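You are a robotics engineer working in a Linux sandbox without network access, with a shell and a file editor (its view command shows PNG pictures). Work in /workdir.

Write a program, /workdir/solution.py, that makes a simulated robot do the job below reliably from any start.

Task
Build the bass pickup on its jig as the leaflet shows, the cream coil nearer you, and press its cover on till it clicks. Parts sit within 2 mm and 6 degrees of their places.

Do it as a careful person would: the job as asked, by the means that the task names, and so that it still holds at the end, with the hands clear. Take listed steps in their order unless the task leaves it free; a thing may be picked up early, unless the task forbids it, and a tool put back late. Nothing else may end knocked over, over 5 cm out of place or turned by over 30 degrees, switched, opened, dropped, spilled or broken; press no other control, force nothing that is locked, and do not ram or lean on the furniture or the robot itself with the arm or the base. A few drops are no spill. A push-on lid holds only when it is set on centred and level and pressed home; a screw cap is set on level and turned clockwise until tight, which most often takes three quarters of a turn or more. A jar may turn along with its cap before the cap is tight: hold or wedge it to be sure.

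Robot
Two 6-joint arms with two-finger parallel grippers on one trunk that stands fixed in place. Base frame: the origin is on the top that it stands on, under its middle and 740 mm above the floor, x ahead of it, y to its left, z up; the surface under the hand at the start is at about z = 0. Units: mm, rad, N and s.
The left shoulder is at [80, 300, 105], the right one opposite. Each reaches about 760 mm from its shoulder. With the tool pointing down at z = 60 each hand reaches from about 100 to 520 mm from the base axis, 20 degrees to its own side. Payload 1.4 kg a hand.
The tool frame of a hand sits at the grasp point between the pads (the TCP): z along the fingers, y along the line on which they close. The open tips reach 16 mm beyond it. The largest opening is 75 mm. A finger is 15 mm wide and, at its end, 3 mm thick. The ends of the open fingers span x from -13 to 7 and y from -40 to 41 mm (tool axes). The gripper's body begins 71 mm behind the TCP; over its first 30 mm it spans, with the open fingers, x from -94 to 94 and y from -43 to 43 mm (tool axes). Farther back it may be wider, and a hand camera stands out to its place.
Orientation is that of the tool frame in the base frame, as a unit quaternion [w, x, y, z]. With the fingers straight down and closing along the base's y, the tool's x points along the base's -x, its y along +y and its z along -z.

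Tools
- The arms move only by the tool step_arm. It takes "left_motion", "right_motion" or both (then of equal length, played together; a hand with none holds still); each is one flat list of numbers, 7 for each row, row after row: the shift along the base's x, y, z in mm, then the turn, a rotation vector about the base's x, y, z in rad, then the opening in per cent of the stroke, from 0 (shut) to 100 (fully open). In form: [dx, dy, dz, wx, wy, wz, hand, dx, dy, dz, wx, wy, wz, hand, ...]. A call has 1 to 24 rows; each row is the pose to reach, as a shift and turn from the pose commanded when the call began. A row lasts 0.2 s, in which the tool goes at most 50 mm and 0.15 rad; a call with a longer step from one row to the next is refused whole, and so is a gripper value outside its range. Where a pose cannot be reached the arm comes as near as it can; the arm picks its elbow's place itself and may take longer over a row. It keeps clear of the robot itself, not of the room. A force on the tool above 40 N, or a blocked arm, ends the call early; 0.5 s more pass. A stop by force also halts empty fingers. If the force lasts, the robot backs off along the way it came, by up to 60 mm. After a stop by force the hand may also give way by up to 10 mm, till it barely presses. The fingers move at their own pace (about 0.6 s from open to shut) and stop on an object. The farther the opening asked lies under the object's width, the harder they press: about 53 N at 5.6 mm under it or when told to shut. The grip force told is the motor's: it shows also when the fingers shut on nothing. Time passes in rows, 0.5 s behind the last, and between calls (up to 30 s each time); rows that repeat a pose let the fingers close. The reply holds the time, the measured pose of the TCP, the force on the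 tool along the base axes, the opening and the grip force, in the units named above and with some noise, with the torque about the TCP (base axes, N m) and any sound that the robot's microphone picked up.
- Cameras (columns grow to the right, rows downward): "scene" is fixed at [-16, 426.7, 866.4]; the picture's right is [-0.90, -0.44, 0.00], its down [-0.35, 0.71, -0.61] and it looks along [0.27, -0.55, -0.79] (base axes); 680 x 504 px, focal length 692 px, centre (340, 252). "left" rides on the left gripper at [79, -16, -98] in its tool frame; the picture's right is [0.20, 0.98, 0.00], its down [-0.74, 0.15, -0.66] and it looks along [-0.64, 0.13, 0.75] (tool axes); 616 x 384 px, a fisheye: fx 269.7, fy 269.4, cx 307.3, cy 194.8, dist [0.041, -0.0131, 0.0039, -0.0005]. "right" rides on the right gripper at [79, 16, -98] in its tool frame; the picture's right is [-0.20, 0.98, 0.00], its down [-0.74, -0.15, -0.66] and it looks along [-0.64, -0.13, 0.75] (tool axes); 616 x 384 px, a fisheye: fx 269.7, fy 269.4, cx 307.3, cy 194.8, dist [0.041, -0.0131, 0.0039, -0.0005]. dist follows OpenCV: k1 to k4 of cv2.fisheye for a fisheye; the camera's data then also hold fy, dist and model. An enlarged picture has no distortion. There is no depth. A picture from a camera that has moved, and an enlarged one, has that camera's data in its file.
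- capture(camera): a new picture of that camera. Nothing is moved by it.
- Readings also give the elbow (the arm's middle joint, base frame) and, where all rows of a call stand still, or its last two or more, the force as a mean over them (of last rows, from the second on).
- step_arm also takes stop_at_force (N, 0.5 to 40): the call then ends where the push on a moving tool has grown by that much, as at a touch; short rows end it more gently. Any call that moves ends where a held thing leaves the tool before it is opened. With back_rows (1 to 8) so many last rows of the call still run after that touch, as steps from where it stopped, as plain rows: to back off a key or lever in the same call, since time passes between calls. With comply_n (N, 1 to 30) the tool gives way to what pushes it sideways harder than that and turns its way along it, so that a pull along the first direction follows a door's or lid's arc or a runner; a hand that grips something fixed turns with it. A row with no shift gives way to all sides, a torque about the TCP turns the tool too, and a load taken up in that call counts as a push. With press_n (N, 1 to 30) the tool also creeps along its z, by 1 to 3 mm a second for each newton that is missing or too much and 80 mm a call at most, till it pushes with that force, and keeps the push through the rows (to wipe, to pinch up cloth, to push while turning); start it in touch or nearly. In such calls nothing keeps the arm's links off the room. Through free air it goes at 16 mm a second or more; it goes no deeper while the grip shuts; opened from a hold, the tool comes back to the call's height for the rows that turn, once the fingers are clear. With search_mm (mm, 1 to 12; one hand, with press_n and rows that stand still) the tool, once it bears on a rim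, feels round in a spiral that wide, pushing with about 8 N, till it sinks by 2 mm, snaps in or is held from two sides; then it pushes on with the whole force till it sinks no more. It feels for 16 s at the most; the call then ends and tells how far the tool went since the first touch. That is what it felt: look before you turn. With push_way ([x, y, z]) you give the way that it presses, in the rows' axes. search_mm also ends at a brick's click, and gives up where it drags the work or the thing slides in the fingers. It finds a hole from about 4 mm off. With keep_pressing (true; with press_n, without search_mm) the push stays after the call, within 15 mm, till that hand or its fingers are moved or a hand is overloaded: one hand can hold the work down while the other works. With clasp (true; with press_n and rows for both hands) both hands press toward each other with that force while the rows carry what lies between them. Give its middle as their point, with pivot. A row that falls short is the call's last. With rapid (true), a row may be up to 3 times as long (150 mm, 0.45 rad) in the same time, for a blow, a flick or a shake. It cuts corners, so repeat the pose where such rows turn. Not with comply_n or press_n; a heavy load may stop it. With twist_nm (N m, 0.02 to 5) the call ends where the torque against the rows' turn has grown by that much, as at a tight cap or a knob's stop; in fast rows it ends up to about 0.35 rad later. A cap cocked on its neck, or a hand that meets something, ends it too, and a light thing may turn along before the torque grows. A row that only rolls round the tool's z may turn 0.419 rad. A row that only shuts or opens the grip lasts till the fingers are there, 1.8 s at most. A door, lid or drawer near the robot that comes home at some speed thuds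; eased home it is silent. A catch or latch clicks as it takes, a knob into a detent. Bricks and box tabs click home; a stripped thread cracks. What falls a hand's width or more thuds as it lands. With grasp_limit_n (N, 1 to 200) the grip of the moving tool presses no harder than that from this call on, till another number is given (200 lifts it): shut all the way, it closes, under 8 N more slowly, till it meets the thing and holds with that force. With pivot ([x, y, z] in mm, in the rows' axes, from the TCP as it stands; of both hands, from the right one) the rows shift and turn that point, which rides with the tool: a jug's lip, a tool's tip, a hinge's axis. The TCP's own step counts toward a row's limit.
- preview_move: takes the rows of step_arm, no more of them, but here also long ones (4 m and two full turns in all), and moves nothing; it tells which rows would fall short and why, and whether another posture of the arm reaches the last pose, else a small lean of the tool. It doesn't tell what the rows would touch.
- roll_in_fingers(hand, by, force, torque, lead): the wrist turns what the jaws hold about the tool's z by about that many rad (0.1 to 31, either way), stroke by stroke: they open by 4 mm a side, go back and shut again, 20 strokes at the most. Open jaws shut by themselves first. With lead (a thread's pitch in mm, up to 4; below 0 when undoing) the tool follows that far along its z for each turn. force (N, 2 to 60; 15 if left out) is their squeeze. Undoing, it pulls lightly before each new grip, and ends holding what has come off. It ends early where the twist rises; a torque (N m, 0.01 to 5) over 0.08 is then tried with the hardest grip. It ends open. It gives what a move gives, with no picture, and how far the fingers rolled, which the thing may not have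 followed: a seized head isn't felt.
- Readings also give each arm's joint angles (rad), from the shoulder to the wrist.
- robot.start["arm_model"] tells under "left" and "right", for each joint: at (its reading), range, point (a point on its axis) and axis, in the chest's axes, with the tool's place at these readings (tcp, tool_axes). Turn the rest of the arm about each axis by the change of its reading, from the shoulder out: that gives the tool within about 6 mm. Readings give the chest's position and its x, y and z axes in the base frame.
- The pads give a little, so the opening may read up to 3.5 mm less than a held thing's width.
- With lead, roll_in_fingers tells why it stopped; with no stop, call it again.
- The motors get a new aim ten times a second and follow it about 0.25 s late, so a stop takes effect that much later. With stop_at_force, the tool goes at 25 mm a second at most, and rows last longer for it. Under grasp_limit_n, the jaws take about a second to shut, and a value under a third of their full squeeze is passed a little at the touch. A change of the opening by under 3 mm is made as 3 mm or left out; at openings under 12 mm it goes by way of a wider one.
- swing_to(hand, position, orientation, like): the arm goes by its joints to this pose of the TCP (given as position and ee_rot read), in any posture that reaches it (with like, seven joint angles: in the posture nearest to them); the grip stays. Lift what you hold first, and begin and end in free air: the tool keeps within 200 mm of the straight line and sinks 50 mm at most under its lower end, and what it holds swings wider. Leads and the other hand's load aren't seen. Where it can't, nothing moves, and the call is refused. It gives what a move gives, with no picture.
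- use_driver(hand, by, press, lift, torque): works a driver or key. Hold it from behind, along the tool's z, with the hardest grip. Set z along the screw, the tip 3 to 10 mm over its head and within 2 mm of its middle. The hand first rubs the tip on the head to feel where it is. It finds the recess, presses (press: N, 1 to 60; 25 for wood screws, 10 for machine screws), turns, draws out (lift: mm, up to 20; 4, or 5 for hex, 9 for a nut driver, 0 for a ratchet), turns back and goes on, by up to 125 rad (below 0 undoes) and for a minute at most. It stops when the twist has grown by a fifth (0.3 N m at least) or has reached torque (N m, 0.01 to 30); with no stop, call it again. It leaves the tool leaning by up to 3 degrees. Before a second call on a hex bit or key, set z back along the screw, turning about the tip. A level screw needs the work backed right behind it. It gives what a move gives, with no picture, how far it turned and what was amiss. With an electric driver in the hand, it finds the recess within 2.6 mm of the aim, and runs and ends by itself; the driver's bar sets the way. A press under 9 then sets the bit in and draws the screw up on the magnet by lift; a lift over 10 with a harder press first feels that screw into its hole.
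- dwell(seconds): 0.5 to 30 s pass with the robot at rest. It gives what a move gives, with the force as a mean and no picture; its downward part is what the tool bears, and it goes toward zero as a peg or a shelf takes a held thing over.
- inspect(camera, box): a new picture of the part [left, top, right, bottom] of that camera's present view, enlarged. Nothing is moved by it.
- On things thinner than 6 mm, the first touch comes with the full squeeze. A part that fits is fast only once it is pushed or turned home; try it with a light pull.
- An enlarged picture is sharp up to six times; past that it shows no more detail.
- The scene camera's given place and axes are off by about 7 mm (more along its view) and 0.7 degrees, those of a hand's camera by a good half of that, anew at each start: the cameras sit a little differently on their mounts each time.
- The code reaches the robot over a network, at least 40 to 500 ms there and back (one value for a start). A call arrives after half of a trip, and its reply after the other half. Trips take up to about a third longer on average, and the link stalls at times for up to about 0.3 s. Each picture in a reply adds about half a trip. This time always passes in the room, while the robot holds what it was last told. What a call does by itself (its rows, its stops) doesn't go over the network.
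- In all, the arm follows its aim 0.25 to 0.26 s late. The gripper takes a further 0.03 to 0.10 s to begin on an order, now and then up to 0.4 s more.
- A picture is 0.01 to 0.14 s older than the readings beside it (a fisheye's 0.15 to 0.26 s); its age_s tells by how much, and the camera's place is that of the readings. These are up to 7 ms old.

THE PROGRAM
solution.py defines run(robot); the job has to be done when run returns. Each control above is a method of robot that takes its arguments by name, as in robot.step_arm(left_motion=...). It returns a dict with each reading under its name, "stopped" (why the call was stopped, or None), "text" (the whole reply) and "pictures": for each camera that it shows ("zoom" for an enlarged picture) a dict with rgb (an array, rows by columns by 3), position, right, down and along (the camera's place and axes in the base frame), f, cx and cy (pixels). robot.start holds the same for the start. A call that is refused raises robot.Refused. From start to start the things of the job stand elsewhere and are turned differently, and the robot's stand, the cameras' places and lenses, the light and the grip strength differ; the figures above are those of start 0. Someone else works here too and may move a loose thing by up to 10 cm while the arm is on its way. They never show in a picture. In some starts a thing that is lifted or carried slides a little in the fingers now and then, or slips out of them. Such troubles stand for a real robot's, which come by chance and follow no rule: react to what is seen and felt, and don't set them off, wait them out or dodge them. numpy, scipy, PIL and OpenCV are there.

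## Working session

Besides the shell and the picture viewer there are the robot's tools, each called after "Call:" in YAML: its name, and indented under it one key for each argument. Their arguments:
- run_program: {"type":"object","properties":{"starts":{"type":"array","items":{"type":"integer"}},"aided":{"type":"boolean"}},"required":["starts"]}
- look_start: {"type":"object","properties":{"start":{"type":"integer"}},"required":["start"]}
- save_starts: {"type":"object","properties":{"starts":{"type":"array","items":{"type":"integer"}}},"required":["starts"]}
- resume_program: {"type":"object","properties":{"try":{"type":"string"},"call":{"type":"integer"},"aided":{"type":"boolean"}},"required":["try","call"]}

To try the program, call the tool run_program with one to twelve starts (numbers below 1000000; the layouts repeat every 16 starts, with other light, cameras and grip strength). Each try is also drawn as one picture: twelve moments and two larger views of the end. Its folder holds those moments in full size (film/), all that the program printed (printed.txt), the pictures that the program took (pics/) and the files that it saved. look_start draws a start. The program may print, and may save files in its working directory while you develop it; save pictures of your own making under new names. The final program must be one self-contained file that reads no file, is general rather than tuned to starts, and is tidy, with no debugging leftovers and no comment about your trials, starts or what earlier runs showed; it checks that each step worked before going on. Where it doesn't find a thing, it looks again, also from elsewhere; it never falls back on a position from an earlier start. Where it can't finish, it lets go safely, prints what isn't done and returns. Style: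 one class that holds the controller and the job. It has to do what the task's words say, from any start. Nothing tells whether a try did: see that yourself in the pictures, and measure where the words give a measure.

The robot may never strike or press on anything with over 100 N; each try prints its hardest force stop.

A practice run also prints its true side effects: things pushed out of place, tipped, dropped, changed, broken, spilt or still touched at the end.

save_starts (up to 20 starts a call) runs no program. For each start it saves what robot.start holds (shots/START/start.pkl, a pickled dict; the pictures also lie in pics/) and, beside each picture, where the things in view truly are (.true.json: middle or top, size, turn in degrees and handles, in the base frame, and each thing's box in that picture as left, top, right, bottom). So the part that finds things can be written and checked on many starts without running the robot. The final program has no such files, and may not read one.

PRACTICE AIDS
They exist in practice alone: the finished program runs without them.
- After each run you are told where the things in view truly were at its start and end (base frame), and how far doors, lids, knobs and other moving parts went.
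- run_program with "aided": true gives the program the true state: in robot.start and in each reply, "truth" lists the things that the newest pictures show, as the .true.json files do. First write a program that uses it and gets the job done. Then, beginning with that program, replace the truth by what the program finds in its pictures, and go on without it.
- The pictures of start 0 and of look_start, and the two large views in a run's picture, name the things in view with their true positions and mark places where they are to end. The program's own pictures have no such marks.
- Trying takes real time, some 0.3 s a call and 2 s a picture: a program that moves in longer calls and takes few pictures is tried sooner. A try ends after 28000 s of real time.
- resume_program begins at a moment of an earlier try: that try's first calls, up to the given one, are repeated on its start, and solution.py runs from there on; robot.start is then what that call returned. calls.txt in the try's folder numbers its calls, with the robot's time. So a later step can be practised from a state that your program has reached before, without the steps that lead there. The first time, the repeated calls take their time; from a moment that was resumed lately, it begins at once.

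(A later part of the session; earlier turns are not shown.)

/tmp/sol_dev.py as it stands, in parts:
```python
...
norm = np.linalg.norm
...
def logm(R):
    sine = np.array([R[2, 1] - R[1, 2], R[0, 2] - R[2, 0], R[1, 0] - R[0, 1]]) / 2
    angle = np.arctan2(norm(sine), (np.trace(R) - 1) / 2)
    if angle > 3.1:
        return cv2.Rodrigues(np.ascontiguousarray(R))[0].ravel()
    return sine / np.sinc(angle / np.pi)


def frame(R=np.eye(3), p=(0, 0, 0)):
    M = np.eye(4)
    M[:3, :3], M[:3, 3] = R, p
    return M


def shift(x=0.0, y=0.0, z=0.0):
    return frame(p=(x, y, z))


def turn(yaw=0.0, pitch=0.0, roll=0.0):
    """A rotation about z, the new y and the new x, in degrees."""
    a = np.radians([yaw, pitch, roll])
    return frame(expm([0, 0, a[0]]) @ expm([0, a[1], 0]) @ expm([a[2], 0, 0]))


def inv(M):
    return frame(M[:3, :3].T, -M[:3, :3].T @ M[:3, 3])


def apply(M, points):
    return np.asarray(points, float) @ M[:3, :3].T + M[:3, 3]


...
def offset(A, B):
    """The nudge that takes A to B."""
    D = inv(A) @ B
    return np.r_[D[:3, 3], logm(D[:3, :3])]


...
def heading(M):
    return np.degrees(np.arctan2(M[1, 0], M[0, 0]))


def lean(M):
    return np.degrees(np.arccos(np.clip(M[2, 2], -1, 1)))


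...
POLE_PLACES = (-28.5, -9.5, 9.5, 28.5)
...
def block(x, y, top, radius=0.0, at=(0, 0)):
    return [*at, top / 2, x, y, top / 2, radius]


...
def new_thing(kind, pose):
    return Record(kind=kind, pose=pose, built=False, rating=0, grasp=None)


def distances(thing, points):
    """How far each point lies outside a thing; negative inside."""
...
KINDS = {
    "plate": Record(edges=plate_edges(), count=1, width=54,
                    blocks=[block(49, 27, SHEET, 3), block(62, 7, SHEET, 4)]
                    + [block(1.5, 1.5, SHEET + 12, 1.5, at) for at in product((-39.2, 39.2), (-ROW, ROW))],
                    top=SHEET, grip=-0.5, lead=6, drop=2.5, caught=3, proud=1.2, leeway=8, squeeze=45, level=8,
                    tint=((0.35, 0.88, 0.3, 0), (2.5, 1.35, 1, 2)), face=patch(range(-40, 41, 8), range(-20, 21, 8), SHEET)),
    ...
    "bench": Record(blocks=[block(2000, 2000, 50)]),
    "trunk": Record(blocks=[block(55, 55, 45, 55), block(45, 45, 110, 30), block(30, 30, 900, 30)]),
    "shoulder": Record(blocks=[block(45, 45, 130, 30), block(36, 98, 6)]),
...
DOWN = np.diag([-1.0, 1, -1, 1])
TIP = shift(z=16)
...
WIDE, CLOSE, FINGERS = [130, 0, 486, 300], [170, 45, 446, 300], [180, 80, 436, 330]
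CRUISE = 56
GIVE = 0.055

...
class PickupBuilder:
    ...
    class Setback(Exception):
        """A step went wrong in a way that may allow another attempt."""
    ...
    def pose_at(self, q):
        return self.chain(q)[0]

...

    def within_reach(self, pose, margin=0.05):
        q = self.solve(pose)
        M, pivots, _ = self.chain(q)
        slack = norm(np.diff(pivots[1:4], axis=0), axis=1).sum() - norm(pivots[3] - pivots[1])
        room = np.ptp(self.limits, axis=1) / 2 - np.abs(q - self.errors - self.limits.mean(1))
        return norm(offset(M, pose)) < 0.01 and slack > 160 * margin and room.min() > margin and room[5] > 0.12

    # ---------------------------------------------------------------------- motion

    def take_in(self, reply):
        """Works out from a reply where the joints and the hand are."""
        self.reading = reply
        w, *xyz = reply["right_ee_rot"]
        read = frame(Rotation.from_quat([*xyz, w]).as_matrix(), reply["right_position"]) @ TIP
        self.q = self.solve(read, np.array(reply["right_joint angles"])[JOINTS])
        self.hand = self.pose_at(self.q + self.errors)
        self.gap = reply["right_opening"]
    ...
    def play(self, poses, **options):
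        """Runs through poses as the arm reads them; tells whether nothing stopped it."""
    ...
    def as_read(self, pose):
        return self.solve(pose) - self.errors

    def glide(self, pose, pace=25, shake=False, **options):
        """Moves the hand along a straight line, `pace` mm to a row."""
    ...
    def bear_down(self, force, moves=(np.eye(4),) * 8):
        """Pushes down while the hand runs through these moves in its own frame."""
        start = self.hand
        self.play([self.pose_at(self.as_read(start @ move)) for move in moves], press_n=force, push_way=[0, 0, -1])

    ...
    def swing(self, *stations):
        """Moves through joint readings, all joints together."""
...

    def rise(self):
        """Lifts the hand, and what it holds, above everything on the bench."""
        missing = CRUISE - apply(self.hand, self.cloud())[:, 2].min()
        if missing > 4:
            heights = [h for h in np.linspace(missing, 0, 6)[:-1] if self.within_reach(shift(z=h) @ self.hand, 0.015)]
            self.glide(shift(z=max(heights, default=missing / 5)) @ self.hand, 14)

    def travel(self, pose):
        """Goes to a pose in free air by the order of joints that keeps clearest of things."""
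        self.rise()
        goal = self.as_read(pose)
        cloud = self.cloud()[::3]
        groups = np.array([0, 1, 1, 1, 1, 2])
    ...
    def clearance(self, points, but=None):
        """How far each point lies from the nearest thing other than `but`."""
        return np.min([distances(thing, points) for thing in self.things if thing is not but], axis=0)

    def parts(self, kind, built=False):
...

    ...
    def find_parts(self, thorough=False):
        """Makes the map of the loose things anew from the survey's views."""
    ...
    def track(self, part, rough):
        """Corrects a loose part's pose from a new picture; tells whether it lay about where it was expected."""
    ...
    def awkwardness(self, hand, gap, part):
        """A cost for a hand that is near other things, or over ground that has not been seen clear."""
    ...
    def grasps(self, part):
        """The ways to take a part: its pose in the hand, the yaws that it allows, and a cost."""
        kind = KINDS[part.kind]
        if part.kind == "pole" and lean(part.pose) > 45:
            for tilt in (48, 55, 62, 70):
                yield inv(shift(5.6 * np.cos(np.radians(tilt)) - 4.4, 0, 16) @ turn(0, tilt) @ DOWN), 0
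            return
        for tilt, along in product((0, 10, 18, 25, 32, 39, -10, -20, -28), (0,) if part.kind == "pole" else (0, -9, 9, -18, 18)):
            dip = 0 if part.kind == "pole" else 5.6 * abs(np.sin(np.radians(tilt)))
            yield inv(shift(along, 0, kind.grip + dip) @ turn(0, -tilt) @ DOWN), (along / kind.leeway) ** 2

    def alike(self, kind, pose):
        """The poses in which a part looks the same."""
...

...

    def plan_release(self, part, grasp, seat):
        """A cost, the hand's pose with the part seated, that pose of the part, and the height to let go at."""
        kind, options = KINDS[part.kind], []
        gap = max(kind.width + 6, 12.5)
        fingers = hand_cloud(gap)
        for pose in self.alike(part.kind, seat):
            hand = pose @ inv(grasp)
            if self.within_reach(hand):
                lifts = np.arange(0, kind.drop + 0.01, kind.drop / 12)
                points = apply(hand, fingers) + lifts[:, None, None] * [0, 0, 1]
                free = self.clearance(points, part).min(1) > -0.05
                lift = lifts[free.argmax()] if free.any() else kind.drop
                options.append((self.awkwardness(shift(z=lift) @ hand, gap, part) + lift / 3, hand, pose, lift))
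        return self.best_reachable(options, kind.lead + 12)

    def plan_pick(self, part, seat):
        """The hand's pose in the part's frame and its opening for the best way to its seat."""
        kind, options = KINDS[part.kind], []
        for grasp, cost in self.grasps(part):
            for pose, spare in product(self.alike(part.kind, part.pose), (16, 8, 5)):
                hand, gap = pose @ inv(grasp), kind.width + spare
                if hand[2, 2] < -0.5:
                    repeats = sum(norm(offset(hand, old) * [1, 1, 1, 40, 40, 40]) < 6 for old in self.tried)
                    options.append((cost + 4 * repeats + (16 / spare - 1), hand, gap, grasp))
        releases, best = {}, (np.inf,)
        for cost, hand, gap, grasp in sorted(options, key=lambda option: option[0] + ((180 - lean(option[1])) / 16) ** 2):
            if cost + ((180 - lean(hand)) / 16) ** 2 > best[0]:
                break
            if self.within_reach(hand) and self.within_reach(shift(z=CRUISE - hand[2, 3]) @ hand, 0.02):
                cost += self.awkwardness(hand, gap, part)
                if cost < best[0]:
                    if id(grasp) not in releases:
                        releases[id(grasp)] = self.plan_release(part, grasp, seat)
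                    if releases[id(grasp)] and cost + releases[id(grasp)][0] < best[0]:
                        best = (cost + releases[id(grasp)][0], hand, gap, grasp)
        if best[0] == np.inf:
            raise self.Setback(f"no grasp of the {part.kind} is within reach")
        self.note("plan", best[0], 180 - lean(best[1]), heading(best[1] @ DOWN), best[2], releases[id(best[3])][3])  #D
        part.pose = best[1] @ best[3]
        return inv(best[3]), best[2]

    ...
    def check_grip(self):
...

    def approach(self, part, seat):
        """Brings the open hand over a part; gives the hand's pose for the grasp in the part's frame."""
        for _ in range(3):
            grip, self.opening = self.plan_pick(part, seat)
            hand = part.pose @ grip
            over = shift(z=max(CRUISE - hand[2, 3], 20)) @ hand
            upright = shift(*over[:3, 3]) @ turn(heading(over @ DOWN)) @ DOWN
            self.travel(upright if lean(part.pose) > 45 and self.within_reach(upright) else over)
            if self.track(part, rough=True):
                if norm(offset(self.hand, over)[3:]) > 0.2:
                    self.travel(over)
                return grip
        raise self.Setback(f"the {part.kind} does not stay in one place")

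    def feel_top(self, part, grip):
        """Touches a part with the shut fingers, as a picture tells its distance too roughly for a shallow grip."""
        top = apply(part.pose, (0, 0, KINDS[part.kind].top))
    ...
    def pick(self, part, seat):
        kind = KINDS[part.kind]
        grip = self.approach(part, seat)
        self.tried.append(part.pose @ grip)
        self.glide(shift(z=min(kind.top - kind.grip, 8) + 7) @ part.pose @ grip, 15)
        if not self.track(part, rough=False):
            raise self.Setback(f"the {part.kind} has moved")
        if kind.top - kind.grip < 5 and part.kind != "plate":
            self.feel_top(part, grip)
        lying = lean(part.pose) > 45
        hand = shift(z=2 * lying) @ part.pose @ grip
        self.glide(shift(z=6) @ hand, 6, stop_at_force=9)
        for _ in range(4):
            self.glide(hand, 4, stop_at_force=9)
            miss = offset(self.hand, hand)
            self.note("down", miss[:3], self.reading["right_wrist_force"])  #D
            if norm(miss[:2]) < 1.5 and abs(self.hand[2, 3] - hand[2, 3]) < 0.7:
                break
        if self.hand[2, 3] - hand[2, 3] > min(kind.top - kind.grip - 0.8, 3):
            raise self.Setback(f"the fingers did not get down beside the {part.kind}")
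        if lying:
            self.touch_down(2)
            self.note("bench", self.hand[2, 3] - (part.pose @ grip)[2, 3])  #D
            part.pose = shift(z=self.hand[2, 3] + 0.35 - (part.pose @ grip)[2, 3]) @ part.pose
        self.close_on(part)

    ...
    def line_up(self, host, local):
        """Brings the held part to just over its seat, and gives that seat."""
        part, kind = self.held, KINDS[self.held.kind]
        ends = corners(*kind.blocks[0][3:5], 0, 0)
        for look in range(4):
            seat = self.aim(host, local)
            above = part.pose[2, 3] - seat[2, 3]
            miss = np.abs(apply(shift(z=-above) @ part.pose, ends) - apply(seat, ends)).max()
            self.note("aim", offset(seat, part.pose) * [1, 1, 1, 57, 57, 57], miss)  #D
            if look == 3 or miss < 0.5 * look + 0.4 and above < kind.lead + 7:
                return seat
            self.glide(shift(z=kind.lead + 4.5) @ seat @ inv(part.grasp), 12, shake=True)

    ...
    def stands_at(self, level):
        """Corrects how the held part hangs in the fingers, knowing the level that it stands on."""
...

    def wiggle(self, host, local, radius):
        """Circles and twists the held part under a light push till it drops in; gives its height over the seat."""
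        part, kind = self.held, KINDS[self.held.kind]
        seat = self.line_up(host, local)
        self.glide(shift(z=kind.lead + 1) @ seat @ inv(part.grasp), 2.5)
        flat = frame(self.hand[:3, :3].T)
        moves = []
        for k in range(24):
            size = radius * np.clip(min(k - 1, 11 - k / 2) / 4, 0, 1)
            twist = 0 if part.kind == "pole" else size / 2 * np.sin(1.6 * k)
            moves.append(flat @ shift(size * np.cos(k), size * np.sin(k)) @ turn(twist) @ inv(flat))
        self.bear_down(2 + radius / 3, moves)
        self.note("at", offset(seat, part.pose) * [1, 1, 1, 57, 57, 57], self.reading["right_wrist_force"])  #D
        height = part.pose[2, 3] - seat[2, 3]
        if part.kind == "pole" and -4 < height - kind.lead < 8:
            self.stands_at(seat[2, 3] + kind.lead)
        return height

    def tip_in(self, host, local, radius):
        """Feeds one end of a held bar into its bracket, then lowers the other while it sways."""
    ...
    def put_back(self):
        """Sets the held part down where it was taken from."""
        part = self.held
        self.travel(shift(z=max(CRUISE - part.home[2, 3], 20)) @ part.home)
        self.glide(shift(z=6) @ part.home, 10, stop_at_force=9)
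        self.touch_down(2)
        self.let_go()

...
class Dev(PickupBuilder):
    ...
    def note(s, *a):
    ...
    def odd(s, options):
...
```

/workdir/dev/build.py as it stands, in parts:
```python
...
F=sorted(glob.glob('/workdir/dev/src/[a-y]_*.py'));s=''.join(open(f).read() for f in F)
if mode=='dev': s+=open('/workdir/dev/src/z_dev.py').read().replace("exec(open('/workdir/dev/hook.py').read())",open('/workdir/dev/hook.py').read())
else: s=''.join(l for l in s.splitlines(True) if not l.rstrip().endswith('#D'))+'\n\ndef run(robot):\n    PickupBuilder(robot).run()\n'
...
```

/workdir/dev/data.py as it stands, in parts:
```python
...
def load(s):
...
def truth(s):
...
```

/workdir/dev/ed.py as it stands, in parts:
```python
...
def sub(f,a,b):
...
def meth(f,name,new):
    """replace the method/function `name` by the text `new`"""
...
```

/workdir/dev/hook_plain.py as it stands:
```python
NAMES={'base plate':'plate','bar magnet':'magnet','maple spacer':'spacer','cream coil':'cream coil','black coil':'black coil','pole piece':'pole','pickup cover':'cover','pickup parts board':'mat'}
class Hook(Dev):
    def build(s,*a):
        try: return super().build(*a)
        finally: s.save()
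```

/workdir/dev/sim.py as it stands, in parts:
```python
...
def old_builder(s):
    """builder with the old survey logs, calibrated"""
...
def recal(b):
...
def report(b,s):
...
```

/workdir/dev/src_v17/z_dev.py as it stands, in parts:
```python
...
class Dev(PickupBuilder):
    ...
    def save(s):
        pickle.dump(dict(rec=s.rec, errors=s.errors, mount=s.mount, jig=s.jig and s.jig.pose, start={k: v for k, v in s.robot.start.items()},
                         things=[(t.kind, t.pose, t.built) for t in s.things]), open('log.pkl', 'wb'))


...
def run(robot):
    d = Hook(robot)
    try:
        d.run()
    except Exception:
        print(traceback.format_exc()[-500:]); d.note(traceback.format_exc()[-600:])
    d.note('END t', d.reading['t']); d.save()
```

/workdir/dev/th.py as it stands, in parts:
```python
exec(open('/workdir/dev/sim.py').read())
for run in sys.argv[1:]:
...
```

```bash
cd /workdir && python3 - <<'E'
exec(open('/workdir/dev/ed.py').read())
sub('z_dev',"things=[(t.kind, t.pose, t.built) for t in s.things]), open('log.pkl', 'wb'))","""things=[(t.kind, t.pose, t.built) for t in s.things], wood=s.wood, borders=s.borders, ground=s.ground), open('log.pkl', 'wb'))
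    @classmethod
    def resumed(cls, robot, run, call):
        import glob
        L = pickle.load(open(glob.glob('/workdir/runs/' + run.replace('_', '_start'))[0] + '/log.pkl', 'rb'))
        now = robot.start; robot.start = L['start']; s = cls(robot); s.robot.n = call
        s.errors, s.mount = L['errors'], L['mount']
        for k in ('wood', 'borders', 'ground'):
            if L.get(k) is not None: setattr(s, k, L[k])
        r = [r for r in L['rec'] if r['n'] <= call][-1]
        s.things = [new_thing(k, p) for k, p, _ in r['things']]
        for t, (_, _, b) in zip(s.things, r['things']): t.built = b; t.rating = 0.5
        s.jig = s.parts('jig', True)[0]
        s.take_in(now); s.opening = 0 if r['held'] else s.gap
        if r['held']:
            hand = s.pose_at(r['q'] + s.errors)
            s.held = min(s.parts(r['held']), key=lambda t: norm(t.pose[:3, 3] - hand[:3, 3]))
            s.held.grasp = inv(hand) @ s.held.pose; s.held.home = None; s.take_in(now)
        return s""")
sub('z_dev',"    d = Hook(robot)\n","    d = Hook.resumed(robot, *RESUME) if RESUME else Hook(robot)\n")
sub('z_dev',"exec(open('/workdir/dev/hook.py').read())","RESUME = None\nexec(open('/workdir/dev/hook.py').read())")
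E
cat dev/ed.py dev/build.py
cat > dev/hook.py <<'E'
RESUME=('019_107',371)
class Hook(Dev):
    def truth(s,tag):
        r=s.robot.capture(camera='right');T=r['truth']
        P=[t for t in T if t['name']=='pole piece'];C=[t for t in T if t['name']=='black coil'][0]
        p=min(P,key=lambda t:norm(np.subtract(t['centre'],s.hand[:3,3])))
        c=shift(*C['centre'])@turn(C['yaw']);o=apply(inv(c),p['centre'])
        hole=min(POLE_PLACES,key=lambda x:abs(x-o[0]));d=np.subtract(p['centre'],apply(c,(hole,0,-.5)))
        s.note(tag,'TRUE',s.seat[:3,:3].T@d,'believed',offset(s.seat,s.held.pose)[:3],s.reading['right_wrist_force'])
    def run(s):
        part=s.held;kind=KINDS['pole'];host=s.parts('black coil',True)[0]
        _,hand,pose,_=s.plan_release(part,part.grasp,host.pose@shift(-28.5,0,-6))
        pose=min(s.alike('pole',host.pose@shift(-28.5,0,-6)),key=lambda p:norm(offset(p,part.pose)[3:]));local=inv(host.pose)@pose
        for k,(mode,dx,dy) in enumerate([('w',0,0),('s',0,0),('s',2,0),('s',0,-2),('s',-2,1),('w',0,0),('w',1.5,0),('w',0,1.5)]):
            s.seat=s.line_up(host,local);s.truth('lined')
            s.glide(shift(z=kind.lead+1)@s.seat@shift(dx,dy)@inv(part.grasp),2.5);s.truth('down %s %s %s'%(mode,dx,dy))
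            t=s.reading['t']
            if mode=='s':
                s.play([s.pose_at(s.q)]*2,press_n=4,search_mm=4,push_way=[0,0,-1])
            else:
                flat=frame(s.hand[:3,:3].T);moves=[]
                for k in range(24):
                    size=2.5*np.clip(min(k-1,11-k/2)/4,0,1);moves.append(flat@shift(size*np.cos(k),size*np.sin(k))@inv(flat))
                s.bear_down(2.8,moves)
            s.truth('after %.1f s'%(s.reading['t']-t))
            s.glide(shift(z=s.seat[2,3]+24-part.pose[2,3])@s.hand,4)
E
python3 dev/build.py dev
```

```text
import re
def rd(f): return open('/workdir/dev/src/'+f).read()
def wr(f,s): open('/workdir/dev/src/'+f,'w').write(s)
def sub(f,a,b):
    s=rd(f);assert s.count(a)==1,(f,s.count(a),a);wr(f,s.replace(a,b))
def meth(f,name,new):
    """replace the method/function `name` by the text `new`"""
    s=rd(f);m=re.search(r'^( *)def %s\(.*?(?=^\1def |^\1# ---|^\1@|^ {0,3}\S|\Z)'%name if 0 else r'^( *)def %s\('%name,s,flags=re.M);assert m,name
    ind=m.group(1);e=re.compile(r'^(?= {0,%d}\S)'%len(ind),flags=re.M).search(s,s.index('\n',m.start())+1)
    end=e.start() if e else len(s);old=s[m.start():end];tail=old[len(old.rstrip('\n')):]
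    wr(f,s[:m.start()]+(new.strip('\n')+tail if new.strip() else '')+s[end:])
import sys,glob,re
mode=sys.argv[1] if len(sys.argv)>1 else 'dev'
F=sorted(glob.glob('/workdir/dev/src/[a-y]_*.py'));s=''.join(open(f).read() for f in F)
if mode=='dev': s+=open('/workdir/dev/src/z_dev.py').read().replace("exec(open('/workdir/dev/hook.py').read())",open('/workdir/dev/hook.py').read())
else: s=''.join(l for l in s.splitlines(True) if not l.rstrip().endswith('#D'))+'\n\ndef run(robot):\n    PickupBuilder(robot).run()\n'
open(sys.argv[2] if len(sys.argv)>2 else '/workdir/solution.py','w').write(s);compile(s,'solution','exec');print(mode,s.count('\n'),'lines')
dev 1588 linesTraceback (most recent call last):
  File "<stdin>", line 2, in <module>
  File "<string>", line 5, in sub
  File "<string>", line 2, in rd
FileNotFoundError: [Errno 2] No such file or directory: '/workdir/dev/src/z_dev'
```

Call:
resume_program:
  try: "019_start107"
  call: 371
  aided: true

```text
start 107: the program crashed; ended at 687 s after 0 calls; force stops 0; side effects: bp pole1 is still touched; picture: runs/022_start107/film.png
truly, at the start (base frame, mm): base plate middle [461.0, -58.0, 15.0], turned -88.0 degrees; bar magnet middle [353.0, -62.0, 18.0], turned -88.0 degrees; maple spacer middle [446.0, -177.0, 18.0], turned -88.0 degrees; maple spacer middle [412.0, -178.0, 18.0], turned -88.0 degrees; cream coil middle [75.0, -114.0, 7.0], turned 149.0 degrees; black coil middle [163.0, -236.0, 7.0], turned 135.0 degrees; pole piece middle [366.0, -339.0, 20.0], turned -70.0 degrees; pole piece middle [187.0, -169.0, 12.0], turned -160.0 degrees; pole piece middle [419.0, -433.0, 12.0], turned 150.0 degrees; pole piece middle [505.0, -245.0, 12.0], turned 103.0 degrees; pole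 piece middle [462.0, -236.0, 20.0], turned -8.0 degrees; pole piece middle [266.0, -77.0, 12.0], turned -31.0 degrees; pole piece middle [502.0, -361.0, 12.0], turned 163.0 degrees; pole piece middle [248.0, -312.0, 12.0], turned -139.0 degrees; pickup cover middle [343.0, -424.0, 11.0], turned -172.0 degrees; pickup parts board middle [400.0, -178.0, 8.0], turned -88.0 degrees
truly, at the end (base frame, mm): base plate middle [267.0, -182.0, 25.0], turned 90.0 degrees; bar magnet middle [267.0, -182.0, 23.0], turned 90.0 degrees; maple spacer middle [248.0, -182.0, 23.0], turned -90.0 degrees; maple spacer middle [286.0, -181.0, 23.0], turned 90.0 degrees; cream coil middle [255.0, -182.0, 32.0], turned 90.0 degrees; black coil middle [279.0, -182.0, 32.0], turned -90.0 degrees; pole piece middle [366.0, -339.0, 20.0], turned -70.0 degrees; pole piece middle [279.0, -154.0, 55.0], turned 35.0 degrees; pole piece middle [419.0, -433.0, 12.0], turned 150.0 degrees; pole piece middle [505.0, -245.0, 12.0], turned 103.0 degrees; pole piece middle [266.0, -77.0, 12.0], turned -31.0 degrees; pole piece middle [502.0, -361.0, 12.0], turned 163.0 degrees; pole piece middle [248.0, -312.0, 12.0], turned -139.0 degrees; pickup cover middle [343.0, -424.0, 11.0], turned -172.0 degrees; pickup parts board middle [400.0, -178.0, 8.0], turned -88.0 degrees; short tone bar middle [279.0, 543.0, 7.0], turned 0.0 degrees
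Traceback (most recent call last):
  File "solution.py", line 1583, in run
    d = Hook(robot)
  File "solution.py", line 1531, in __init__
    super().__init__(Counter(robot))
    ~~~~~~~~~~~~~~~~^^^^^^^^^^^^^^^^
  File "solution.py", line 597, in __init__
    self.mount = inv(self.hand) @ make_view(robot.start["pictures"]["right"]).camera
                                            ~~~~~~~~~~~~~~~~~~~~~~~^^^^^^^^^
KeyError: 'right'
```

```bash
cd /workdir && sed -i "s|def rd(f): return open('/workdir/dev/src/'+f).read()|def rd(f): return open('/workdir/dev/src/'+f.replace('.py','')+'.py').read()|; s|def wr(f,s): open('/workdir/dev/src/'+f,'w').write(s)|def wr(f,s): open('/workdir/dev/src/'+f.replace('.py','')+'.py','w').write(s)|" dev/ed.py && python3 - <<'E'
exec(open('/workdir/dev/ed.py').read())
sub('z_dev',"things=[(t.kind, t.pose, t.built) for t in s.things]), open('log.pkl', 'wb'))","""things=[(t.kind, t.pose, t.built) for t in s.things], wood=s.wood, borders=s.borders, ground=s.ground), open('log.pkl', 'wb'))
    @classmethod
    def resumed(cls, robot, run, call):
        import glob
        L = pickle.load(open(glob.glob('/workdir/runs/' + run.replace('_', '_start'))[0] + '/log.pkl', 'rb'))
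        now = robot.start; robot.start = L['start']; s = cls(robot); s.robot.n = call
        s.errors, s.mount = L['errors'], L['mount']
        for k in ('wood', 'borders', 'ground'):
            if L.get(k) is not None: setattr(s, k, L[k])
        r = [r for r in L['rec'] if r['n'] <= call][-1]
        s.things = [new_thing(k, p) for k, p, _ in r['things']]
        for t, (_, _, b) in zip(s.things, r['things']): t.built = b; t.rating = 0.5
        s.jig = s.parts('jig', True)[0]
        if 'right_ee_rot' not in now: now = robot.dwell(seconds=0.5)
        s.take_in(now); s.opening = 0 if r['held'] else s.gap
        if r['held']:
            hand = s.pose_at(r['q'] + s.errors)
            s.held = min(s.parts(r['held']), key=lambda t: norm(t.pose[:3, 3] - hand[:3, 3]))
            s.held.grasp = inv(hand) @ s.held.pose; s.held.home = None; s.take_in(now)
        return s""")
sub('z_dev',"    d = Hook(robot)\n","    d = Hook.resumed(robot, *RESUME) if RESUME else Hook(robot)\n")
sub('z_dev',"exec(open('/workdir/dev/hook.py').read())","RESUME = None\nexec(open('/workdir/dev/hook.py').read())")
E
python3 dev/build.py dev
```

```text
dev 1608 lines
```

Call:
resume_program:
  try: "019_start107"
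  call: 371
  aided: true

```text
start 107: the program ran to its end; ended at 687 s after 0 calls; force stops 0; side effects: bp pole1 is still touched; picture: runs/023_start107/film.png
truly, at the start (base frame, mm): base plate middle [461.0, -58.0, 15.0], turned -88.0 degrees; bar magnet middle [353.0, -62.0, 18.0], turned -88.0 degrees; maple spacer middle [446.0, -177.0, 18.0], turned -88.0 degrees; maple spacer middle [412.0, -178.0, 18.0], turned -88.0 degrees; cream coil middle [75.0, -114.0, 7.0], turned 149.0 degrees; black coil middle [163.0, -236.0, 7.0], turned 135.0 degrees; pole piece middle [366.0, -339.0, 20.0], turned -70.0 degrees; pole piece middle [187.0, -169.0, 12.0], turned -160.0 degrees; pole piece middle [419.0, -433.0, 12.0], turned 150.0 degrees; pole piece middle [505.0, -245.0, 12.0], turned 103.0 degrees; pole piece middle [462.0, -236.0, 20.0], turned -8.0 degrees; pole piece middle [266.0, -77.0, 12.0], turned -31.0 degrees; pole piece middle [502.0, -361.0, 12.0], turned 163.0 degrees; pole piece middle [248.0, -312.0, 12.0], turned -139.0 degrees; pickup cover middle [343.0, -424.0, 11.0], turned -172.0 degrees; pickup parts board middle [400.0, -178.0, 8.0], turned -88.0 degrees
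truly, at the end (base frame, mm): base plate middle [267.0, -182.0, 25.0], turned 90.0 degrees; bar magnet middle [267.0, -182.0, 23.0], turned 90.0 degrees; maple spacer middle [248.0, -182.0, 23.0], turned -90.0 degrees; maple spacer middle [286.0, -181.0, 23.0], turned 90.0 degrees; cream coil middle [255.0, -182.0, 32.0], turned 90.0 degrees; black coil middle [279.0, -182.0, 32.0], turned -90.0 degrees; pole piece middle [366.0, -339.0, 20.0], turned -70.0 degrees; pole piece middle [279.0, -154.0, 55.0], turned 35.0 degrees; pole piece middle [419.0, -433.0, 12.0], turned 150.0 degrees; pole piece middle [505.0, -245.0, 12.0], turned 103.0 degrees; pole piece middle [266.0, -77.0, 12.0], turned -31.0 degrees; pole piece middle [502.0, -361.0, 12.0], turned 163.0 degrees; pole piece middle [248.0, -312.0, 12.0], turned -139.0 degrees; pickup cover middle [343.0, -424.0, 11.0], turned -172.0 degrees; pickup parts board middle [400.0, -178.0, 8.0], turned -88.0 degrees; short tone bar middle [279.0, 543.0, 7.0], turned 0.0 degrees

            ~~~~~~~~~~^^^^^^^^^^^^^
  File "scipy/spatial/_qhull.pyx", line 2492, in scipy.spatial._qhull.ConvexHull.__init__
  File "scipy/spatial/_qhull.pyx", line 356, in scipy.spatial._qhull._Qhull.__init__
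scipy.spatial._qhull.QhullError: QH6214 qhull input error: not enough points(1) to construct initial simplex (need 3)

While executing:  | qhull i Qt
Options selected for Qhull 2020.2.r 2020/08/31:
  run-id 1550905136  incidence  Qtriangulate  _pre-merge  _zero-centrum
  _maxoutside  0
```

```bash
cd /workdir && grep -v "fit\|held" runs/023_start107/notes.txt | cut -c1-220
```

```text
371 ^^^^^^
  File "solution.py", line 1105, in awkwardness
    sides = ConvexHull(self.ground).equations
            ~~~~~~~~~~^^^^^^^^^^^^^
  File "scipy/spatial/_qhull.pyx", line 2492, in scipy.spatial._qhull.ConvexHull.__init__
  File "scipy/spatial/_qhull.pyx", line 356, in scipy.spatial._qhull._Qhull.__init__
scipy.spatial._qhull.QhullError: QH6214 qhull input error: not enough points(1) to construct initial simplex (need 3)

While executing:  | qhull i Qt
Options selected for Qhull 2020.2.r 2020/08/31:
  run-id 1550905136  incidence  Qtriangulate  _pre-merge  _zero-centrum
  _maxoutside  0


371 END t 686.90
```

```bash
cd /workdir && sed -i "/_,hand,pose,_=s.plan_release/d" dev/hook.py && python3 - <<'E'
exec(open('/workdir/dev/ed.py').read())
sub('z_dev',"        s.jig = s.parts('jig', True)[0]\n","        s.jig = s.parts('jig', True)[0]\n        if len(s.ground) < 3: s.ground += [(600, -500), (600, 200), (0, 100)]\n")
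E
python3 dev/build.py dev; python3 -c "
import json,glob
f=glob.glob('/workdir/shots/0/pics/*right*.true.json')[0];d=json.load(open(f));print(str(d)[:600])"
```

```text
dev 1608 lines
{'time_s': 0.0, 'things': [{'name': 'base plate', 'centre': [242.0, 90.0, 20.0], 'size': [124.0, 54.0, 14.0], 'yaw': 85.0, 'tilt': 0, 'foot_top_z': [13.0, 27.0]}, {'name': 'bar magnet', 'centre': [324.0, 36.0, 18.0], 'size': [68.0, 12.0, 6.0], 'yaw': -90.0, 'tilt': 0, 'foot_top_z': [15.0, 21.0]}, {'name': 'maple spacer', 'centre': [413.0, -82.0, 18.0], 'size': [68.0, 5.0, 6.0], 'yaw': -90.0, 'tilt': 0, 'foot_top_z': [15.0, 21.0], 'box': [501, 71, 563, 108]}, {'name': 'maple spacer', 'centre': [379.0, -82.0, 18.0], 'size': [68.0, 5.0, 6.0], 'yaw': -90.0, 'tilt': 0, 'foot_top_z': [15.0, 21.0], '
```

Call:
resume_program:
  try: "019_start107"
  call: 371
  aided: true

```text
start 107: the program ran to its end; ended at 811 s after 76 calls; force stops 0; side effects: bp pole1 is still touched; picture: runs/024_start107/film.png
truly, at the start (base frame, mm): base plate middle [461.0, -58.0, 15.0], turned -88.0 degrees; bar magnet middle [353.0, -62.0, 18.0], turned -88.0 degrees; maple spacer middle [446.0, -177.0, 18.0], turned -88.0 degrees; maple spacer middle [412.0, -178.0, 18.0], turned -88.0 degrees; cream coil middle [75.0, -114.0, 7.0], turned 149.0 degrees; black coil middle [163.0, -236.0, 7.0], turned 135.0 degrees; pole piece middle [366.0, -339.0, 20.0], turned -70.0 degrees; pole piece middle [187.0, -169.0, 12.0], turned -160.0 degrees; pole piece middle [419.0, -433.0, 12.0], turned 150.0 degrees; pole piece middle [505.0, -245.0, 12.0], turned 103.0 degrees; pole piece middle [462.0, -236.0, 20.0], turned -8.0 degrees; pole piece middle [266.0, -77.0, 12.0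], turned -31.0 degrees; pole piece middle [502.0, -361.0, 12.0], turned 163.0 degrees; pole piece middle [248.0, -312.0, 12.0], turned -139.0 degrees; pickup cover middle [343.0, -424.0, 11.0], turned -172.0 degrees; pickup parts board middle [400.0, -178.0, 8.0], turned -88.0 degrees
truly, at the end (base frame, mm): base plate middle [267.0, -182.0, 25.0], turned 90.0 degrees; bar magnet middle [267.0, -182.0, 23.0], turned 90.0 degrees; maple spacer middle [248.0, -182.0, 23.0], turned -90.0 degrees; maple spacer middle [287.0, -182.0, 23.0], turned 90.0 degrees; cream coil middle [255.0, -182.0, 32.0], turned 90.0 degrees; black coil middle [279.0, -181.0, 32.0], turned -90.0 degrees; pole piece middle [366.0, -339.0, 20.0], turned -70.0 degrees; pole piece middle [279.0, -152.0, 53.0], turned 35.0 degrees; pole piece middle [419.0, -433.0, 12.0], turned 150.0 degrees; pole piece middle [505.0, -245.0, 12.0], turned 103.0 degrees; pole piece middle [266.0, -77.0, 12.0], turned -31.0 degrees; pole piece middle [502.0, -361.0, 12.0], turned 163.0 degrees; pole piece middle [248.0, -312.0, 12.0], turned -139.0 degrees; pickup cover middle [343.0, -424.0, 11.0], turned -172.0 degrees; pickup parts board middle [400.0, -178.0, 8.0], turned -88.0 degrees; short tone bar middle [279.0, 543.0, 7.0], turned 0.0 degrees
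```

```bash
cd /workdir && grep -v "fit\|held" runs/024_start107/notes.txt | cut -c1-220
```

```text
372 aim [-0.37  0.25 23.74  0.06  0.09 -0.03] 0.37
373 lined TRUE [-0.22 -0.61 23.5 ] believed [-0.37  0.25 23.74] [-0.3  0.3 -0.9]
375 down w 0 0 TRUE [-1.19 -0.6  20.49] believed [-0.91 -0.3  20.65] [0.4 0.5 0.6]
377 after 5.6 s TRUE [-1.19 -0.6  19.49] believed [-1.55 -0.22 19.53] [0.2 0.3 4.1]
379 aim [-0.13  0.36 22.06  0.2   0.02  0.1 ] 0.52
381 aim [-0.58 -0.63 24.2   0.1  -0.15 -0.08] 0.49
382 lined TRUE [-1.21 -0.64 23.49] believed [-0.58 -0.63 24.2 ] [-0.4  0.4 -1.6]
384 down s 0 0 TRUE [-1.19 -1.63 21.48] believed [-0.76 -0.52 21.1 ] [-0.1  0.6  0.3]
386 after 12.1 s TRUE [-0.05 -0.53  5.5 ] believed [-1.47  2.09  5.48] [ 0.2 -0.6  3.1]
388 aim [-0.38  1.32 21.27 -1.47 -0.57  0.33] 1.28
390 aim [-1.11  0.19 24.77  0.19 -0.09  0.01] 0.88
391 lined TRUE [-1.23 -0.49 24.49] believed [-1.11  0.19 24.77] [-0.5 -0.9 -0.8]
393 down s 2 0 TRUE [-0.2  -0.49 21.5 ] believed [ 0.75  0.01 21.41] [-1.  -0.1 -0.2]
395 after 7.7 s TRUE [-1.05  0.5   5.49] believed [-0.5   1.08  5.2 ] [1.5 0.5 2.2]
397 aim [ 0.03  1.29 22.69 -0.09 -0.16  0.25] 1.28
399 aim [-0.62  0.38 24.4  -0.02 -0.2  -0.02] 0.36
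400 lined TRUE [-1.26 -0.47 24.49] believed [-0.62  0.38 24.4 ] [1.3 0.9 0.2]
402 down s 0 -2 TRUE [-2.21 -2.48 19.48] believed [-1.41 -1.66 19.92] [1.3 1.7 0.4]
404 after 12.5 s TRUE [ 0.94 -0.49  5.51] believed [ 0.88 -0.34  5.09] [-0.3  0.5  1.2]
406 aim [ 1.52  1.11 21.1   0.17  2.43 -0.13] 1.72
408 aim [-1.27 -1.52 25.31 -0.31 -0.19  0.06] 1.65
410 aim [ 0.13 -0.16 22.9  -0.09 -0.2   0.01] 0.36
411 lined TRUE [ 0.77 -0.39 23.51] believed [ 0.13 -0.16 22.9 ] [0.2 0.2 0.9]
413 down s -2 1 TRUE [-1.21 -0.4  21.49] believed [-2.11  0.32 20.79] [ 1.1 -0.6 -0.3]
415 after 9.1 s TRUE [ 0.96 -0.48  4.51] believed [-0.23 -0.16  4.55] [-0.4  0.6  2.4]
417 aim [ 0.63  0.47 20.84  0.47  1.41 -0.39] 0.86
419 aim [-0.16  0.08 26.29 -0.13 -0.25  0.05] 0.12
421 aim [-0.93 -0.41 23.37 -0.25  0.1  -0.01] 0.68
422 lined TRUE [-0.25 -0.42 23.5 ] believed [-0.93 -0.41 23.37] [ 0.5 -0.4 -0.5]
424 down w 0 0 TRUE [-0.23 -0.43 21.5 ] believed [-0.72  0.37 21.37] [ 0.  -0.1  0. ]
426 after 5.6 s TRUE [-0.05  0.52  4.5 ] believed [-0.97  0.89  4.51] [1.  1.  4.4]
428 aim [ 0.54  0.73 21.03  0.33  0.35 -0.04] 0.72
430 aim [-0.16 -0.79 24.64 -0.14 -0.08 -0.16] 0.86
431 lined TRUE [-0.24 -0.44 25.5 ] believed [-0.16 -0.79 24.64] [-0.6  0.  -1.2]
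433 down w 1.5 0 TRUE [ 0.8  -0.45 21.51] believed [ 0.76  0.28 20.75] [0.6 0.  1.1]
435 after 5.5 s TRUE [-0.04  0.51  4.5 ] believed [0.14 0.7  3.9 ] [1.2 0.3 4.1]
437 aim [ 1.69  1.04 21.5  -0.    0.09 -0.19] 1.87
439 aim [-0.76 -0.94 24.45 -0.21 -0.17  0.37] 1.07
441 aim [-0.65  0.79 23.3  -0.04  0.04  0.01] 0.73
442 lined TRUE [-0.18  1.57 23.49] believed [-0.65  0.79 23.3 ] [1.7 1.1 0.3]
444 down w 0 1.5 TRUE [-0.17  1.57 22.49] believed [-0.44  1.67 21.91] [ 0.3 -0.3  0.9]
446 after 5.6 s TRUE [-1.03 -0.49  4.49] believed [-0.64  1.22  3.95] [0.8 0.8 6.2]
447 END t 810.90
```

```bash
cd /workdir && cp dev/hook_plain.py dev/hook.py && for r in runs/01[5-9]*; do echo $r $(grep " grip " $r/notes.txt | awk '{print $3}' | head -7); done
python3 - <<'E'
exec(open('/workdir/dev/ed.py').read())
sub('b_model','"trunk": Record(blocks=[block(55, 55, 45, 55), block(45, 45, 110, 30), block(30, 30, 900, 30)]),','"trunk": Record(blocks=[block(66, 66, 50, 66), block(52, 52, 112, 52), block(32, 32, 900, 32)]),')
sub('d_arm','''    # ---------------------------------------------------------------------- motion
''','''    def raised(self, hand, height):
        """A pose this much above another, drawn back toward the shoulder where the arm is too short."""
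        inward = self.shoulder[:2, 3] - hand[:2, 3]
        poses = (shift(*slope * height * inward / norm(inward), height) @ hand for slope in (0, 0.3, 0.6, 1))
        return next((pose for pose in poses if self.within_reach(pose, 0.02)), None)

    # ---------------------------------------------------------------------- motion
''')
meth('d_arm','play','''
    def rows(self, start, poses):
        """Poses of the hand as the rows of a call that begins at `start`."""
        start, *poses = [pose @ inv(TIP) for pose in [start] + poses]
        return np.concatenate([np.r_[pose[:3, 3] - start[:3, 3], logm(pose[:3, :3] @ start[:3, :3].T), self.opening / 0.75]
                               for pose in poses]).tolist()

    def play(self, poses, **options):
        """Runs through poses as the arm reads them; tells whether nothing stopped it."""
        poses = [self.pose_at(self.q)] + poses
        for k in range(0, len(poses) - 1, 24):
            self.take_in(self.robot.step_arm(right_motion=self.rows(poses[k], poses[k + 1:k + 25]), **options))
            self.clicked |= any(sound in self.reading["text"] for sound in ("snap", "click"))
            self.odd(options)  #D
            if self.reading["stopped"] or "out of reach" in self.reading["text"]:
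                return False
        return True
''')
meth('d_arm','rise','''
    def rise(self):
        """Lifts the hand, and what it holds, above everything on the bench."""
        missing = CRUISE - apply(self.hand, self.cloud())[:, 2].min()
        if missing > 4:
            heights = [h for h in np.linspace(missing, 0, 6)[:-1] if self.within_reach(shift(z=h) @ self.hand, 0.015)]
            height = max(heights, default=missing / 5)
            self.glide(shift(z=height) @ self.hand, 14)
            rest = self.raised(self.hand, missing - height) if missing - height > 4 else None
            if rest is not None:
                self.glide(rest, 14)
''')
meth('d_arm','travel','''
    def sweep(self, stations):
        """Joint readings along a way from the present ones, and the hand's points at each."""
        path = np.vstack([np.linspace(a, b, 8)[1:] for a, b in zip((self.q,) + stations, stations)])
        cloud = self.cloud()[::3]
        return path, np.array([apply(self.pose_at(q + self.errors), cloud) for q in path])

    def ways(self, pose):
        """The orders in which the joints can go to a pose, the one that keeps clearest of things first."""
        goal, groups, ways = self.as_read(pose), np.array([0, 1, 1, 1, 1, 2]), []
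        for first in list(product((False, True), repeat=3))[:-1]:
            stations = (np.where(np.array(first)[groups], goal, self.q), goal)
            room = self.clearance(self.sweep(stations)[1], self.held).min()
            ways.append((max(15 - room, 0) + 4 * any(first), stations[not any(first):]))
        return [stations for _, stations in sorted(ways, key=lambda way: way[0])]

    def permits(self, stations):
        """Whether the robot would go this way; it is asked where the hand comes near its body."""
        path, points = self.sweep(stations)
        if min(distances(thing, points).min() for thing in self.parts("trunk") + self.parts("shoulder")) > 30:
            return True
        rows = self.rows(self.pose_at(self.q), [self.pose_at(q) for q in path])
        self.note("preview", self.robot.preview_move(right_motion=rows)["text"][:150])  #D
        return "short" not in self.robot.preview_move(right_motion=rows)["text"]

    def travel(self, pose):
        """Goes to a pose in free air."""
        self.rise()
        ways = self.ways(pose)
        way = next((way for way in ways if self.permits(way)), ways[0])
        if not self.swing(*way):
            self.check_grip()
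            self.swing(way[-1])
        self.check_grip()
        if norm(self.hand[:3, 3] - pose[:3, 3]) > 35:
            raise self.Setback("the hand did not get where it was sent")
''')
sub('d_arm','''        self.note("preview", self.robot.preview_move(right_motion=rows)["text"][:150])  #D
        return "short" not in self.robot.preview_move(right_motion=rows)["text"]''','''        verdict = self.robot.preview_move(right_motion=rows)["text"]
        self.note("preview", verdict[:170])  #D
        return "short" not in verdict''')
sub('g_job','product((0, 10, 18, 25, 32, 39, -10, -20, -28), (0,) if part.kind == "pole" else (0, -9, 9, -18, 18))','product(TILTS, (0,) if part.kind == "pole" else range(-27, 28, 9))')
sub('d_arm','CRUISE = 56\n','TILTS = (0, 10, 18, 25, 32, 39, 45, -10, -20, -28)\nCRUISE = 56\n')
sub('g_job','''            if self.within_reach(hand) and self.within_reach(shift(z=CRUISE - hand[2, 3]) @ hand, 0.02):
                cost += self.awkwardness(hand, gap, part)
                if cost < best[0]:
                    if id(grasp) not in releases:
                        releases[id(grasp)] = self.plan_release(part, grasp, seat)
                    if releases[id(grasp)] and cost + releases[id(grasp)][0] < best[0]:
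                        best = (cost + releases[id(grasp)][0], hand, gap, grasp)
''','''            over = self.hover(hand)
            if over is not None:
                cost += self.awkwardness(hand, gap, part)
                if cost < best[0]:
                    if id(grasp) not in releases:
                        releases[id(grasp)] = self.plan_release(part, grasp, seat)
                    cost += releases[id(grasp)][0] if releases[id(grasp)] else np.inf
                    if cost < best[0] and self.permits(self.ways(over)[0] + (self.as_read(hand),)):
                        best = (cost, hand, gap, grasp)
''')
sub('g_job','''    def plan_release(''','''    def hover(self, hand):
        """The pose in free air from which the hand goes down to this one, if the arm reaches both."""
        if self.within_reach(hand, 0.035) and self.within_reach(shift(z=12) @ hand, 0.015):
            return self.raised(hand, max(CRUISE - hand[2, 3], 20))
        return None

    def plan_release(''')
meth('h_hand','approach','''
    def approach(self, part, seat):
        """Brings the open hand over a part; gives the hand's pose for the grasp in the part's frame."""
        for _ in range(3):
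            self.rise()
            grip, over, self.opening = self.plan_pick(part, seat)
            self.tried.append(part.pose @ grip)
            upright = shift(*over[:3, 3]) @ turn(heading(over @ DOWN)) @ DOWN
            self.travel(upright if lean(part.pose) > 45 and self.within_reach(upright) else over)
            if self.track(part, rough=True):
                if norm(offset(self.hand, over)[3:]) > 0.2:
                    self.travel(over)
                return grip
            self.tried.pop()
        raise self.Setback(f"the {part.kind} does not stay in one place")
''')
sub('h_hand','''        self.tried.append(part.pose @ grip)
        self.glide(shift(z=min(''','''        self.glide(shift(z=min(''')
sub('g_job','best = (cost, hand, gap, grasp)','best = (cost, hand, gap, grasp, over)')
sub('g_job','return inv(best[3]), best[2]','return inv(best[3]), best[4], best[2]')
sub('g_job','''"""The hand's pose in the part's frame and its opening for the best way to its seat."""''','''"""For the best way of a part to its seat: the hand's pose in its frame, the pose above, and the opening."""''')
sub('h_hand','''        self.travel(shift(z=max(CRUISE - part.home[2, 3], 20)) @ part.home)
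''','''        over = self.raised(part.home, max(CRUISE - part.home[2, 3], 20))
        self.travel(shift(z=20) @ part.home if over is None else over)
''')
meth('h_hand','wiggle','''
    def wiggle(self, host, local, radius):
        """Circles and twists the held part under a light push till it drops in; gives its height over the seat."""
        part, kind = self.held, KINDS[self.held.kind]
        seat = self.line_up(host, local)
        self.glide(shift(z=kind.lead + 1) @ seat @ inv(part.grasp), 2.5)
        if part.kind == "pole":
            self.play([self.pose_at(self.q)] * 2, press_n=4, search_mm=2 + radius, push_way=[0, 0, -1])
        else:
            flat, k = frame(self.hand[:3, :3].T), np.arange(24)
            sizes = radius * np.clip(np.minimum(k - 1, 11 - k / 2) / 4, 0, 1)
            circle = np.c_[np.cos(k), np.sin(k), np.sin(1.6 * k) / 2] * sizes[:, None]
            self.bear_down(2 + radius / 3, [flat @ shift(x, y) @ turn(yaw) @ inv(flat) for x, y, yaw in circle])
        self.note("at", offset(seat, part.pose) * [1, 1, 1, 57, 57, 57], self.reading["right_wrist_force"])  #D
        height = part.pose[2, 3] - seat[2, 3]
        if part.kind == "pole" and -2.5 < height - kind.lead < 8:
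            self.stands_at(seat[2, 3] + kind.lead)
        return height
''')
sub('h_hand','if look == 3 or miss < 0.5 * look + 0.4 and above < kind.lead + 7:','if look == 3 or miss < 0.5 * look + (0.9 if part.kind == "pole" else 0.4) and above < kind.lead + 7:')
E
cat > /tmp/maps.py <<'E'
exec(open('/workdir/dev/sim.py').read())
M={}
for s in range(32,48):
    b=old_builder(s);recal(b);b.find_parts();M[s%16]=dict(things=b.things,errors=b.errors,mount=b.mount,ground=b.ground,borders=b.borders,wood=b.wood,start=s);report(b,s)
pickle.dump(M,open('/workdir/dev/maps.pkl','wb'))
E
timeout 560 python3 /tmp/maps.py
```

```text
runs/015_start65 53.10 11.20 11.20 11.20 3.80 3.80 20.50
runs/015_start67 52.80 0.00 10.80 3.80 3.80 20.60 20.60
runs/015_start70 53.00 10.80 11.00 10.80 10.80 10.80 11.00
runs/015_start72 53.00 11.00 4.00 4.00 4.00 20.50 20.50
runs/015_start74 53.00 10.90 10.90 3.90 4.30 3.90 20.70
runs/015_start77 53.00 10.90 10.90 10.90 11.10 0.00 11.10
runs/016_start81 53.00 11.20 4.10 4.10 20.70 20.40 8.20
runs/016_start83 53.00 11.00 4.00 4.20 4.00 4.00 4.20
runs/016_start86 53.10 11.10 4.20 4.20 3.90 3.90 3.90
runs/016_start90 53.10 10.90 4.20 4.20 3.80 20.60 20.50
runs/017_start81
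runs/018_start97 53.10 11.20 4.00 4.00 20.80 20.50 8.20
runs/018_start99 53.00 10.80 4.00 4.00
runs/019_start100
runs/019_start101 52.80 11.00 3.80 4.20 20.50 20.50 8.40
runs/019_start107 52.90 53.20 11.20 4.20 4.20 20.70 20.40
runs/019_start111 53.00 10.90 10.90 3.90 3.90
32 0 pla 0.47 cov 0.58 bla 0.55 cre 0.06 mag 0.57 spa 0.67 pole [0.47 0.4  0.39] MISS cream coil 252,71 false cream coil 498,-236,2:0.06 false pole 279,39,4:0.55 false pole 480,39,4:0.22 false pole 436,145,4:0.22
33 1 pla 0.57 cov 0.63 bla 0.70 cre 0.74 mag 0.58 spa 0.69 pole [0.48 0.48 0.34] false pole 174,-403,12:0.28 false pole 407,95,4:0.27 false pole 122,-238,4:0.20
34 2 pla 0.31 cov 0.69 cre 0.32 mag 0.64 spa 0.59 pole [0.46 0.44 0.29] MISS black coil 194,106 false pole 180,130,4:0.26 false pole 179,-399,12:0.24 false pole 178,110,12:0.19
35 3 pla 0.48 cov 0.58 bla 0.63 cre 0.28 mag 0.52 spa 0.62 pole [0.44 0.29 0.28] false pole 136,-358,12:0.32 false pole 298,41,12:0.24 false pole 485,-106,20:0.19
36 4 pla 0.05 cov 0.59 bla 0.67 cre 0.22 mag 0.65 spa 0.60 pole [0.45 0.36 0.21] MISS plate 439,87 false plate 237,-71,16:0.05 false pole 140,-362,12:0.32 false pole 312,24,12:0.23
37 5 pla 0.05 cov 0.61 bla 0.49 cre 0.24 mag 0.58 spa 0.61 pole [0.53 0.27 0.22] MISS plate 482,85 false plate 276,-105,17:0.05 false pole 263,97,4:0.31 false pole 489,-86,12:0.17
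38 6 pla 0.51 cov 0.70 bla 0.72 cre 0.73 mag 0.66 spa 0.74 pole [0.5  0.24 0.2 ] false pole 469,46,12:0.22 false pole 267,65,4:0.19
39 7 pla 0.49 cov 0.66 bla 0.67 cre 0.69 mag 0.72 spa 0.59 pole [0.49 0.46 0.34] false pole 450,45,12:0.22 false pole 19,-241,12:0.18 false pole 501,-321,12:0.17
40 8 pla 0.71 cov 0.56 bla 0.68 cre 0.68 mag 0.73 spa 0.78 pole [0.4  0.34 0.32] false pole 450,184,4:0.19 false pole -55,-201,12:0.18 false pole 485,-117,12:0.18
41 9 pla 0.52 cov 0.68 bla 0.08 cre 0.59 mag 0.68 spa 0.71 pole [0.35 0.24 0.18] MISS black coil 161,38 false black coil 152,5,1:0.08 false pole 140,-354,12:0.32 false pole 303,121,4:0.22
42 10 pla 0.57 cov 0.69 bla 0.61 cre 0.69 mag 0.62 spa 0.74 pole [0.48 0.43 0.35] false pole 512,-202,4:0.18 false pole 318,174,12:0.17 false pole 285,174,12:0.17
43 11 pla 0.08 cov 0.70 bla 0.63 cre 0.70 mag 0.68 spa 0.78 pole [0.5  0.3  0.26] MISS plate 461,-58 false plate -137,26,0:0.08 false pole 229,-446,12:0.31 false pole 512,-364,4:0.20
44 12 pla 0.54 cov 0.64 bla 0.65 cre 0.69 mag 0.69 spa 0.72 pole [0.53 0.38 0.3 ] false pole 119,159,4:0.31 false pole 496,-207,12:0.17 false pole 420,-261,12:0.17
45 13 pla 0.44 cov 0.56 bla 0.64 cre 0.10 mag 0.64 spa 0.58 pole [0.31 0.3  0.26] false pole 19,-240,12:0.19 false pole 521,39,4:0.19 false pole 462,-114,12:0.18
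46 14 pla 0.50 cov 0.63 bla 0.66 cre 0.59 mag 0.70 spa 0.68 pole [0.38 0.36 0.3 ] LEVEL 402,-278 false pole 505,-276,4:0.30 false pole 504,-252,4:0.30 false pole 506,-300,4:0.30
47 15 pla 0.73 cov 0.64 bla 0.56 cre 0.67 mag 0.66 spa 0.74 pole [0.39 0.33 0.3 ] MISS pole 424,-78 false pole 442,-296,4:0.29 false pole 442,-317,4:0.27 false pole 442,-275,4:0.26 false pole 442,-252,4:0.25
```

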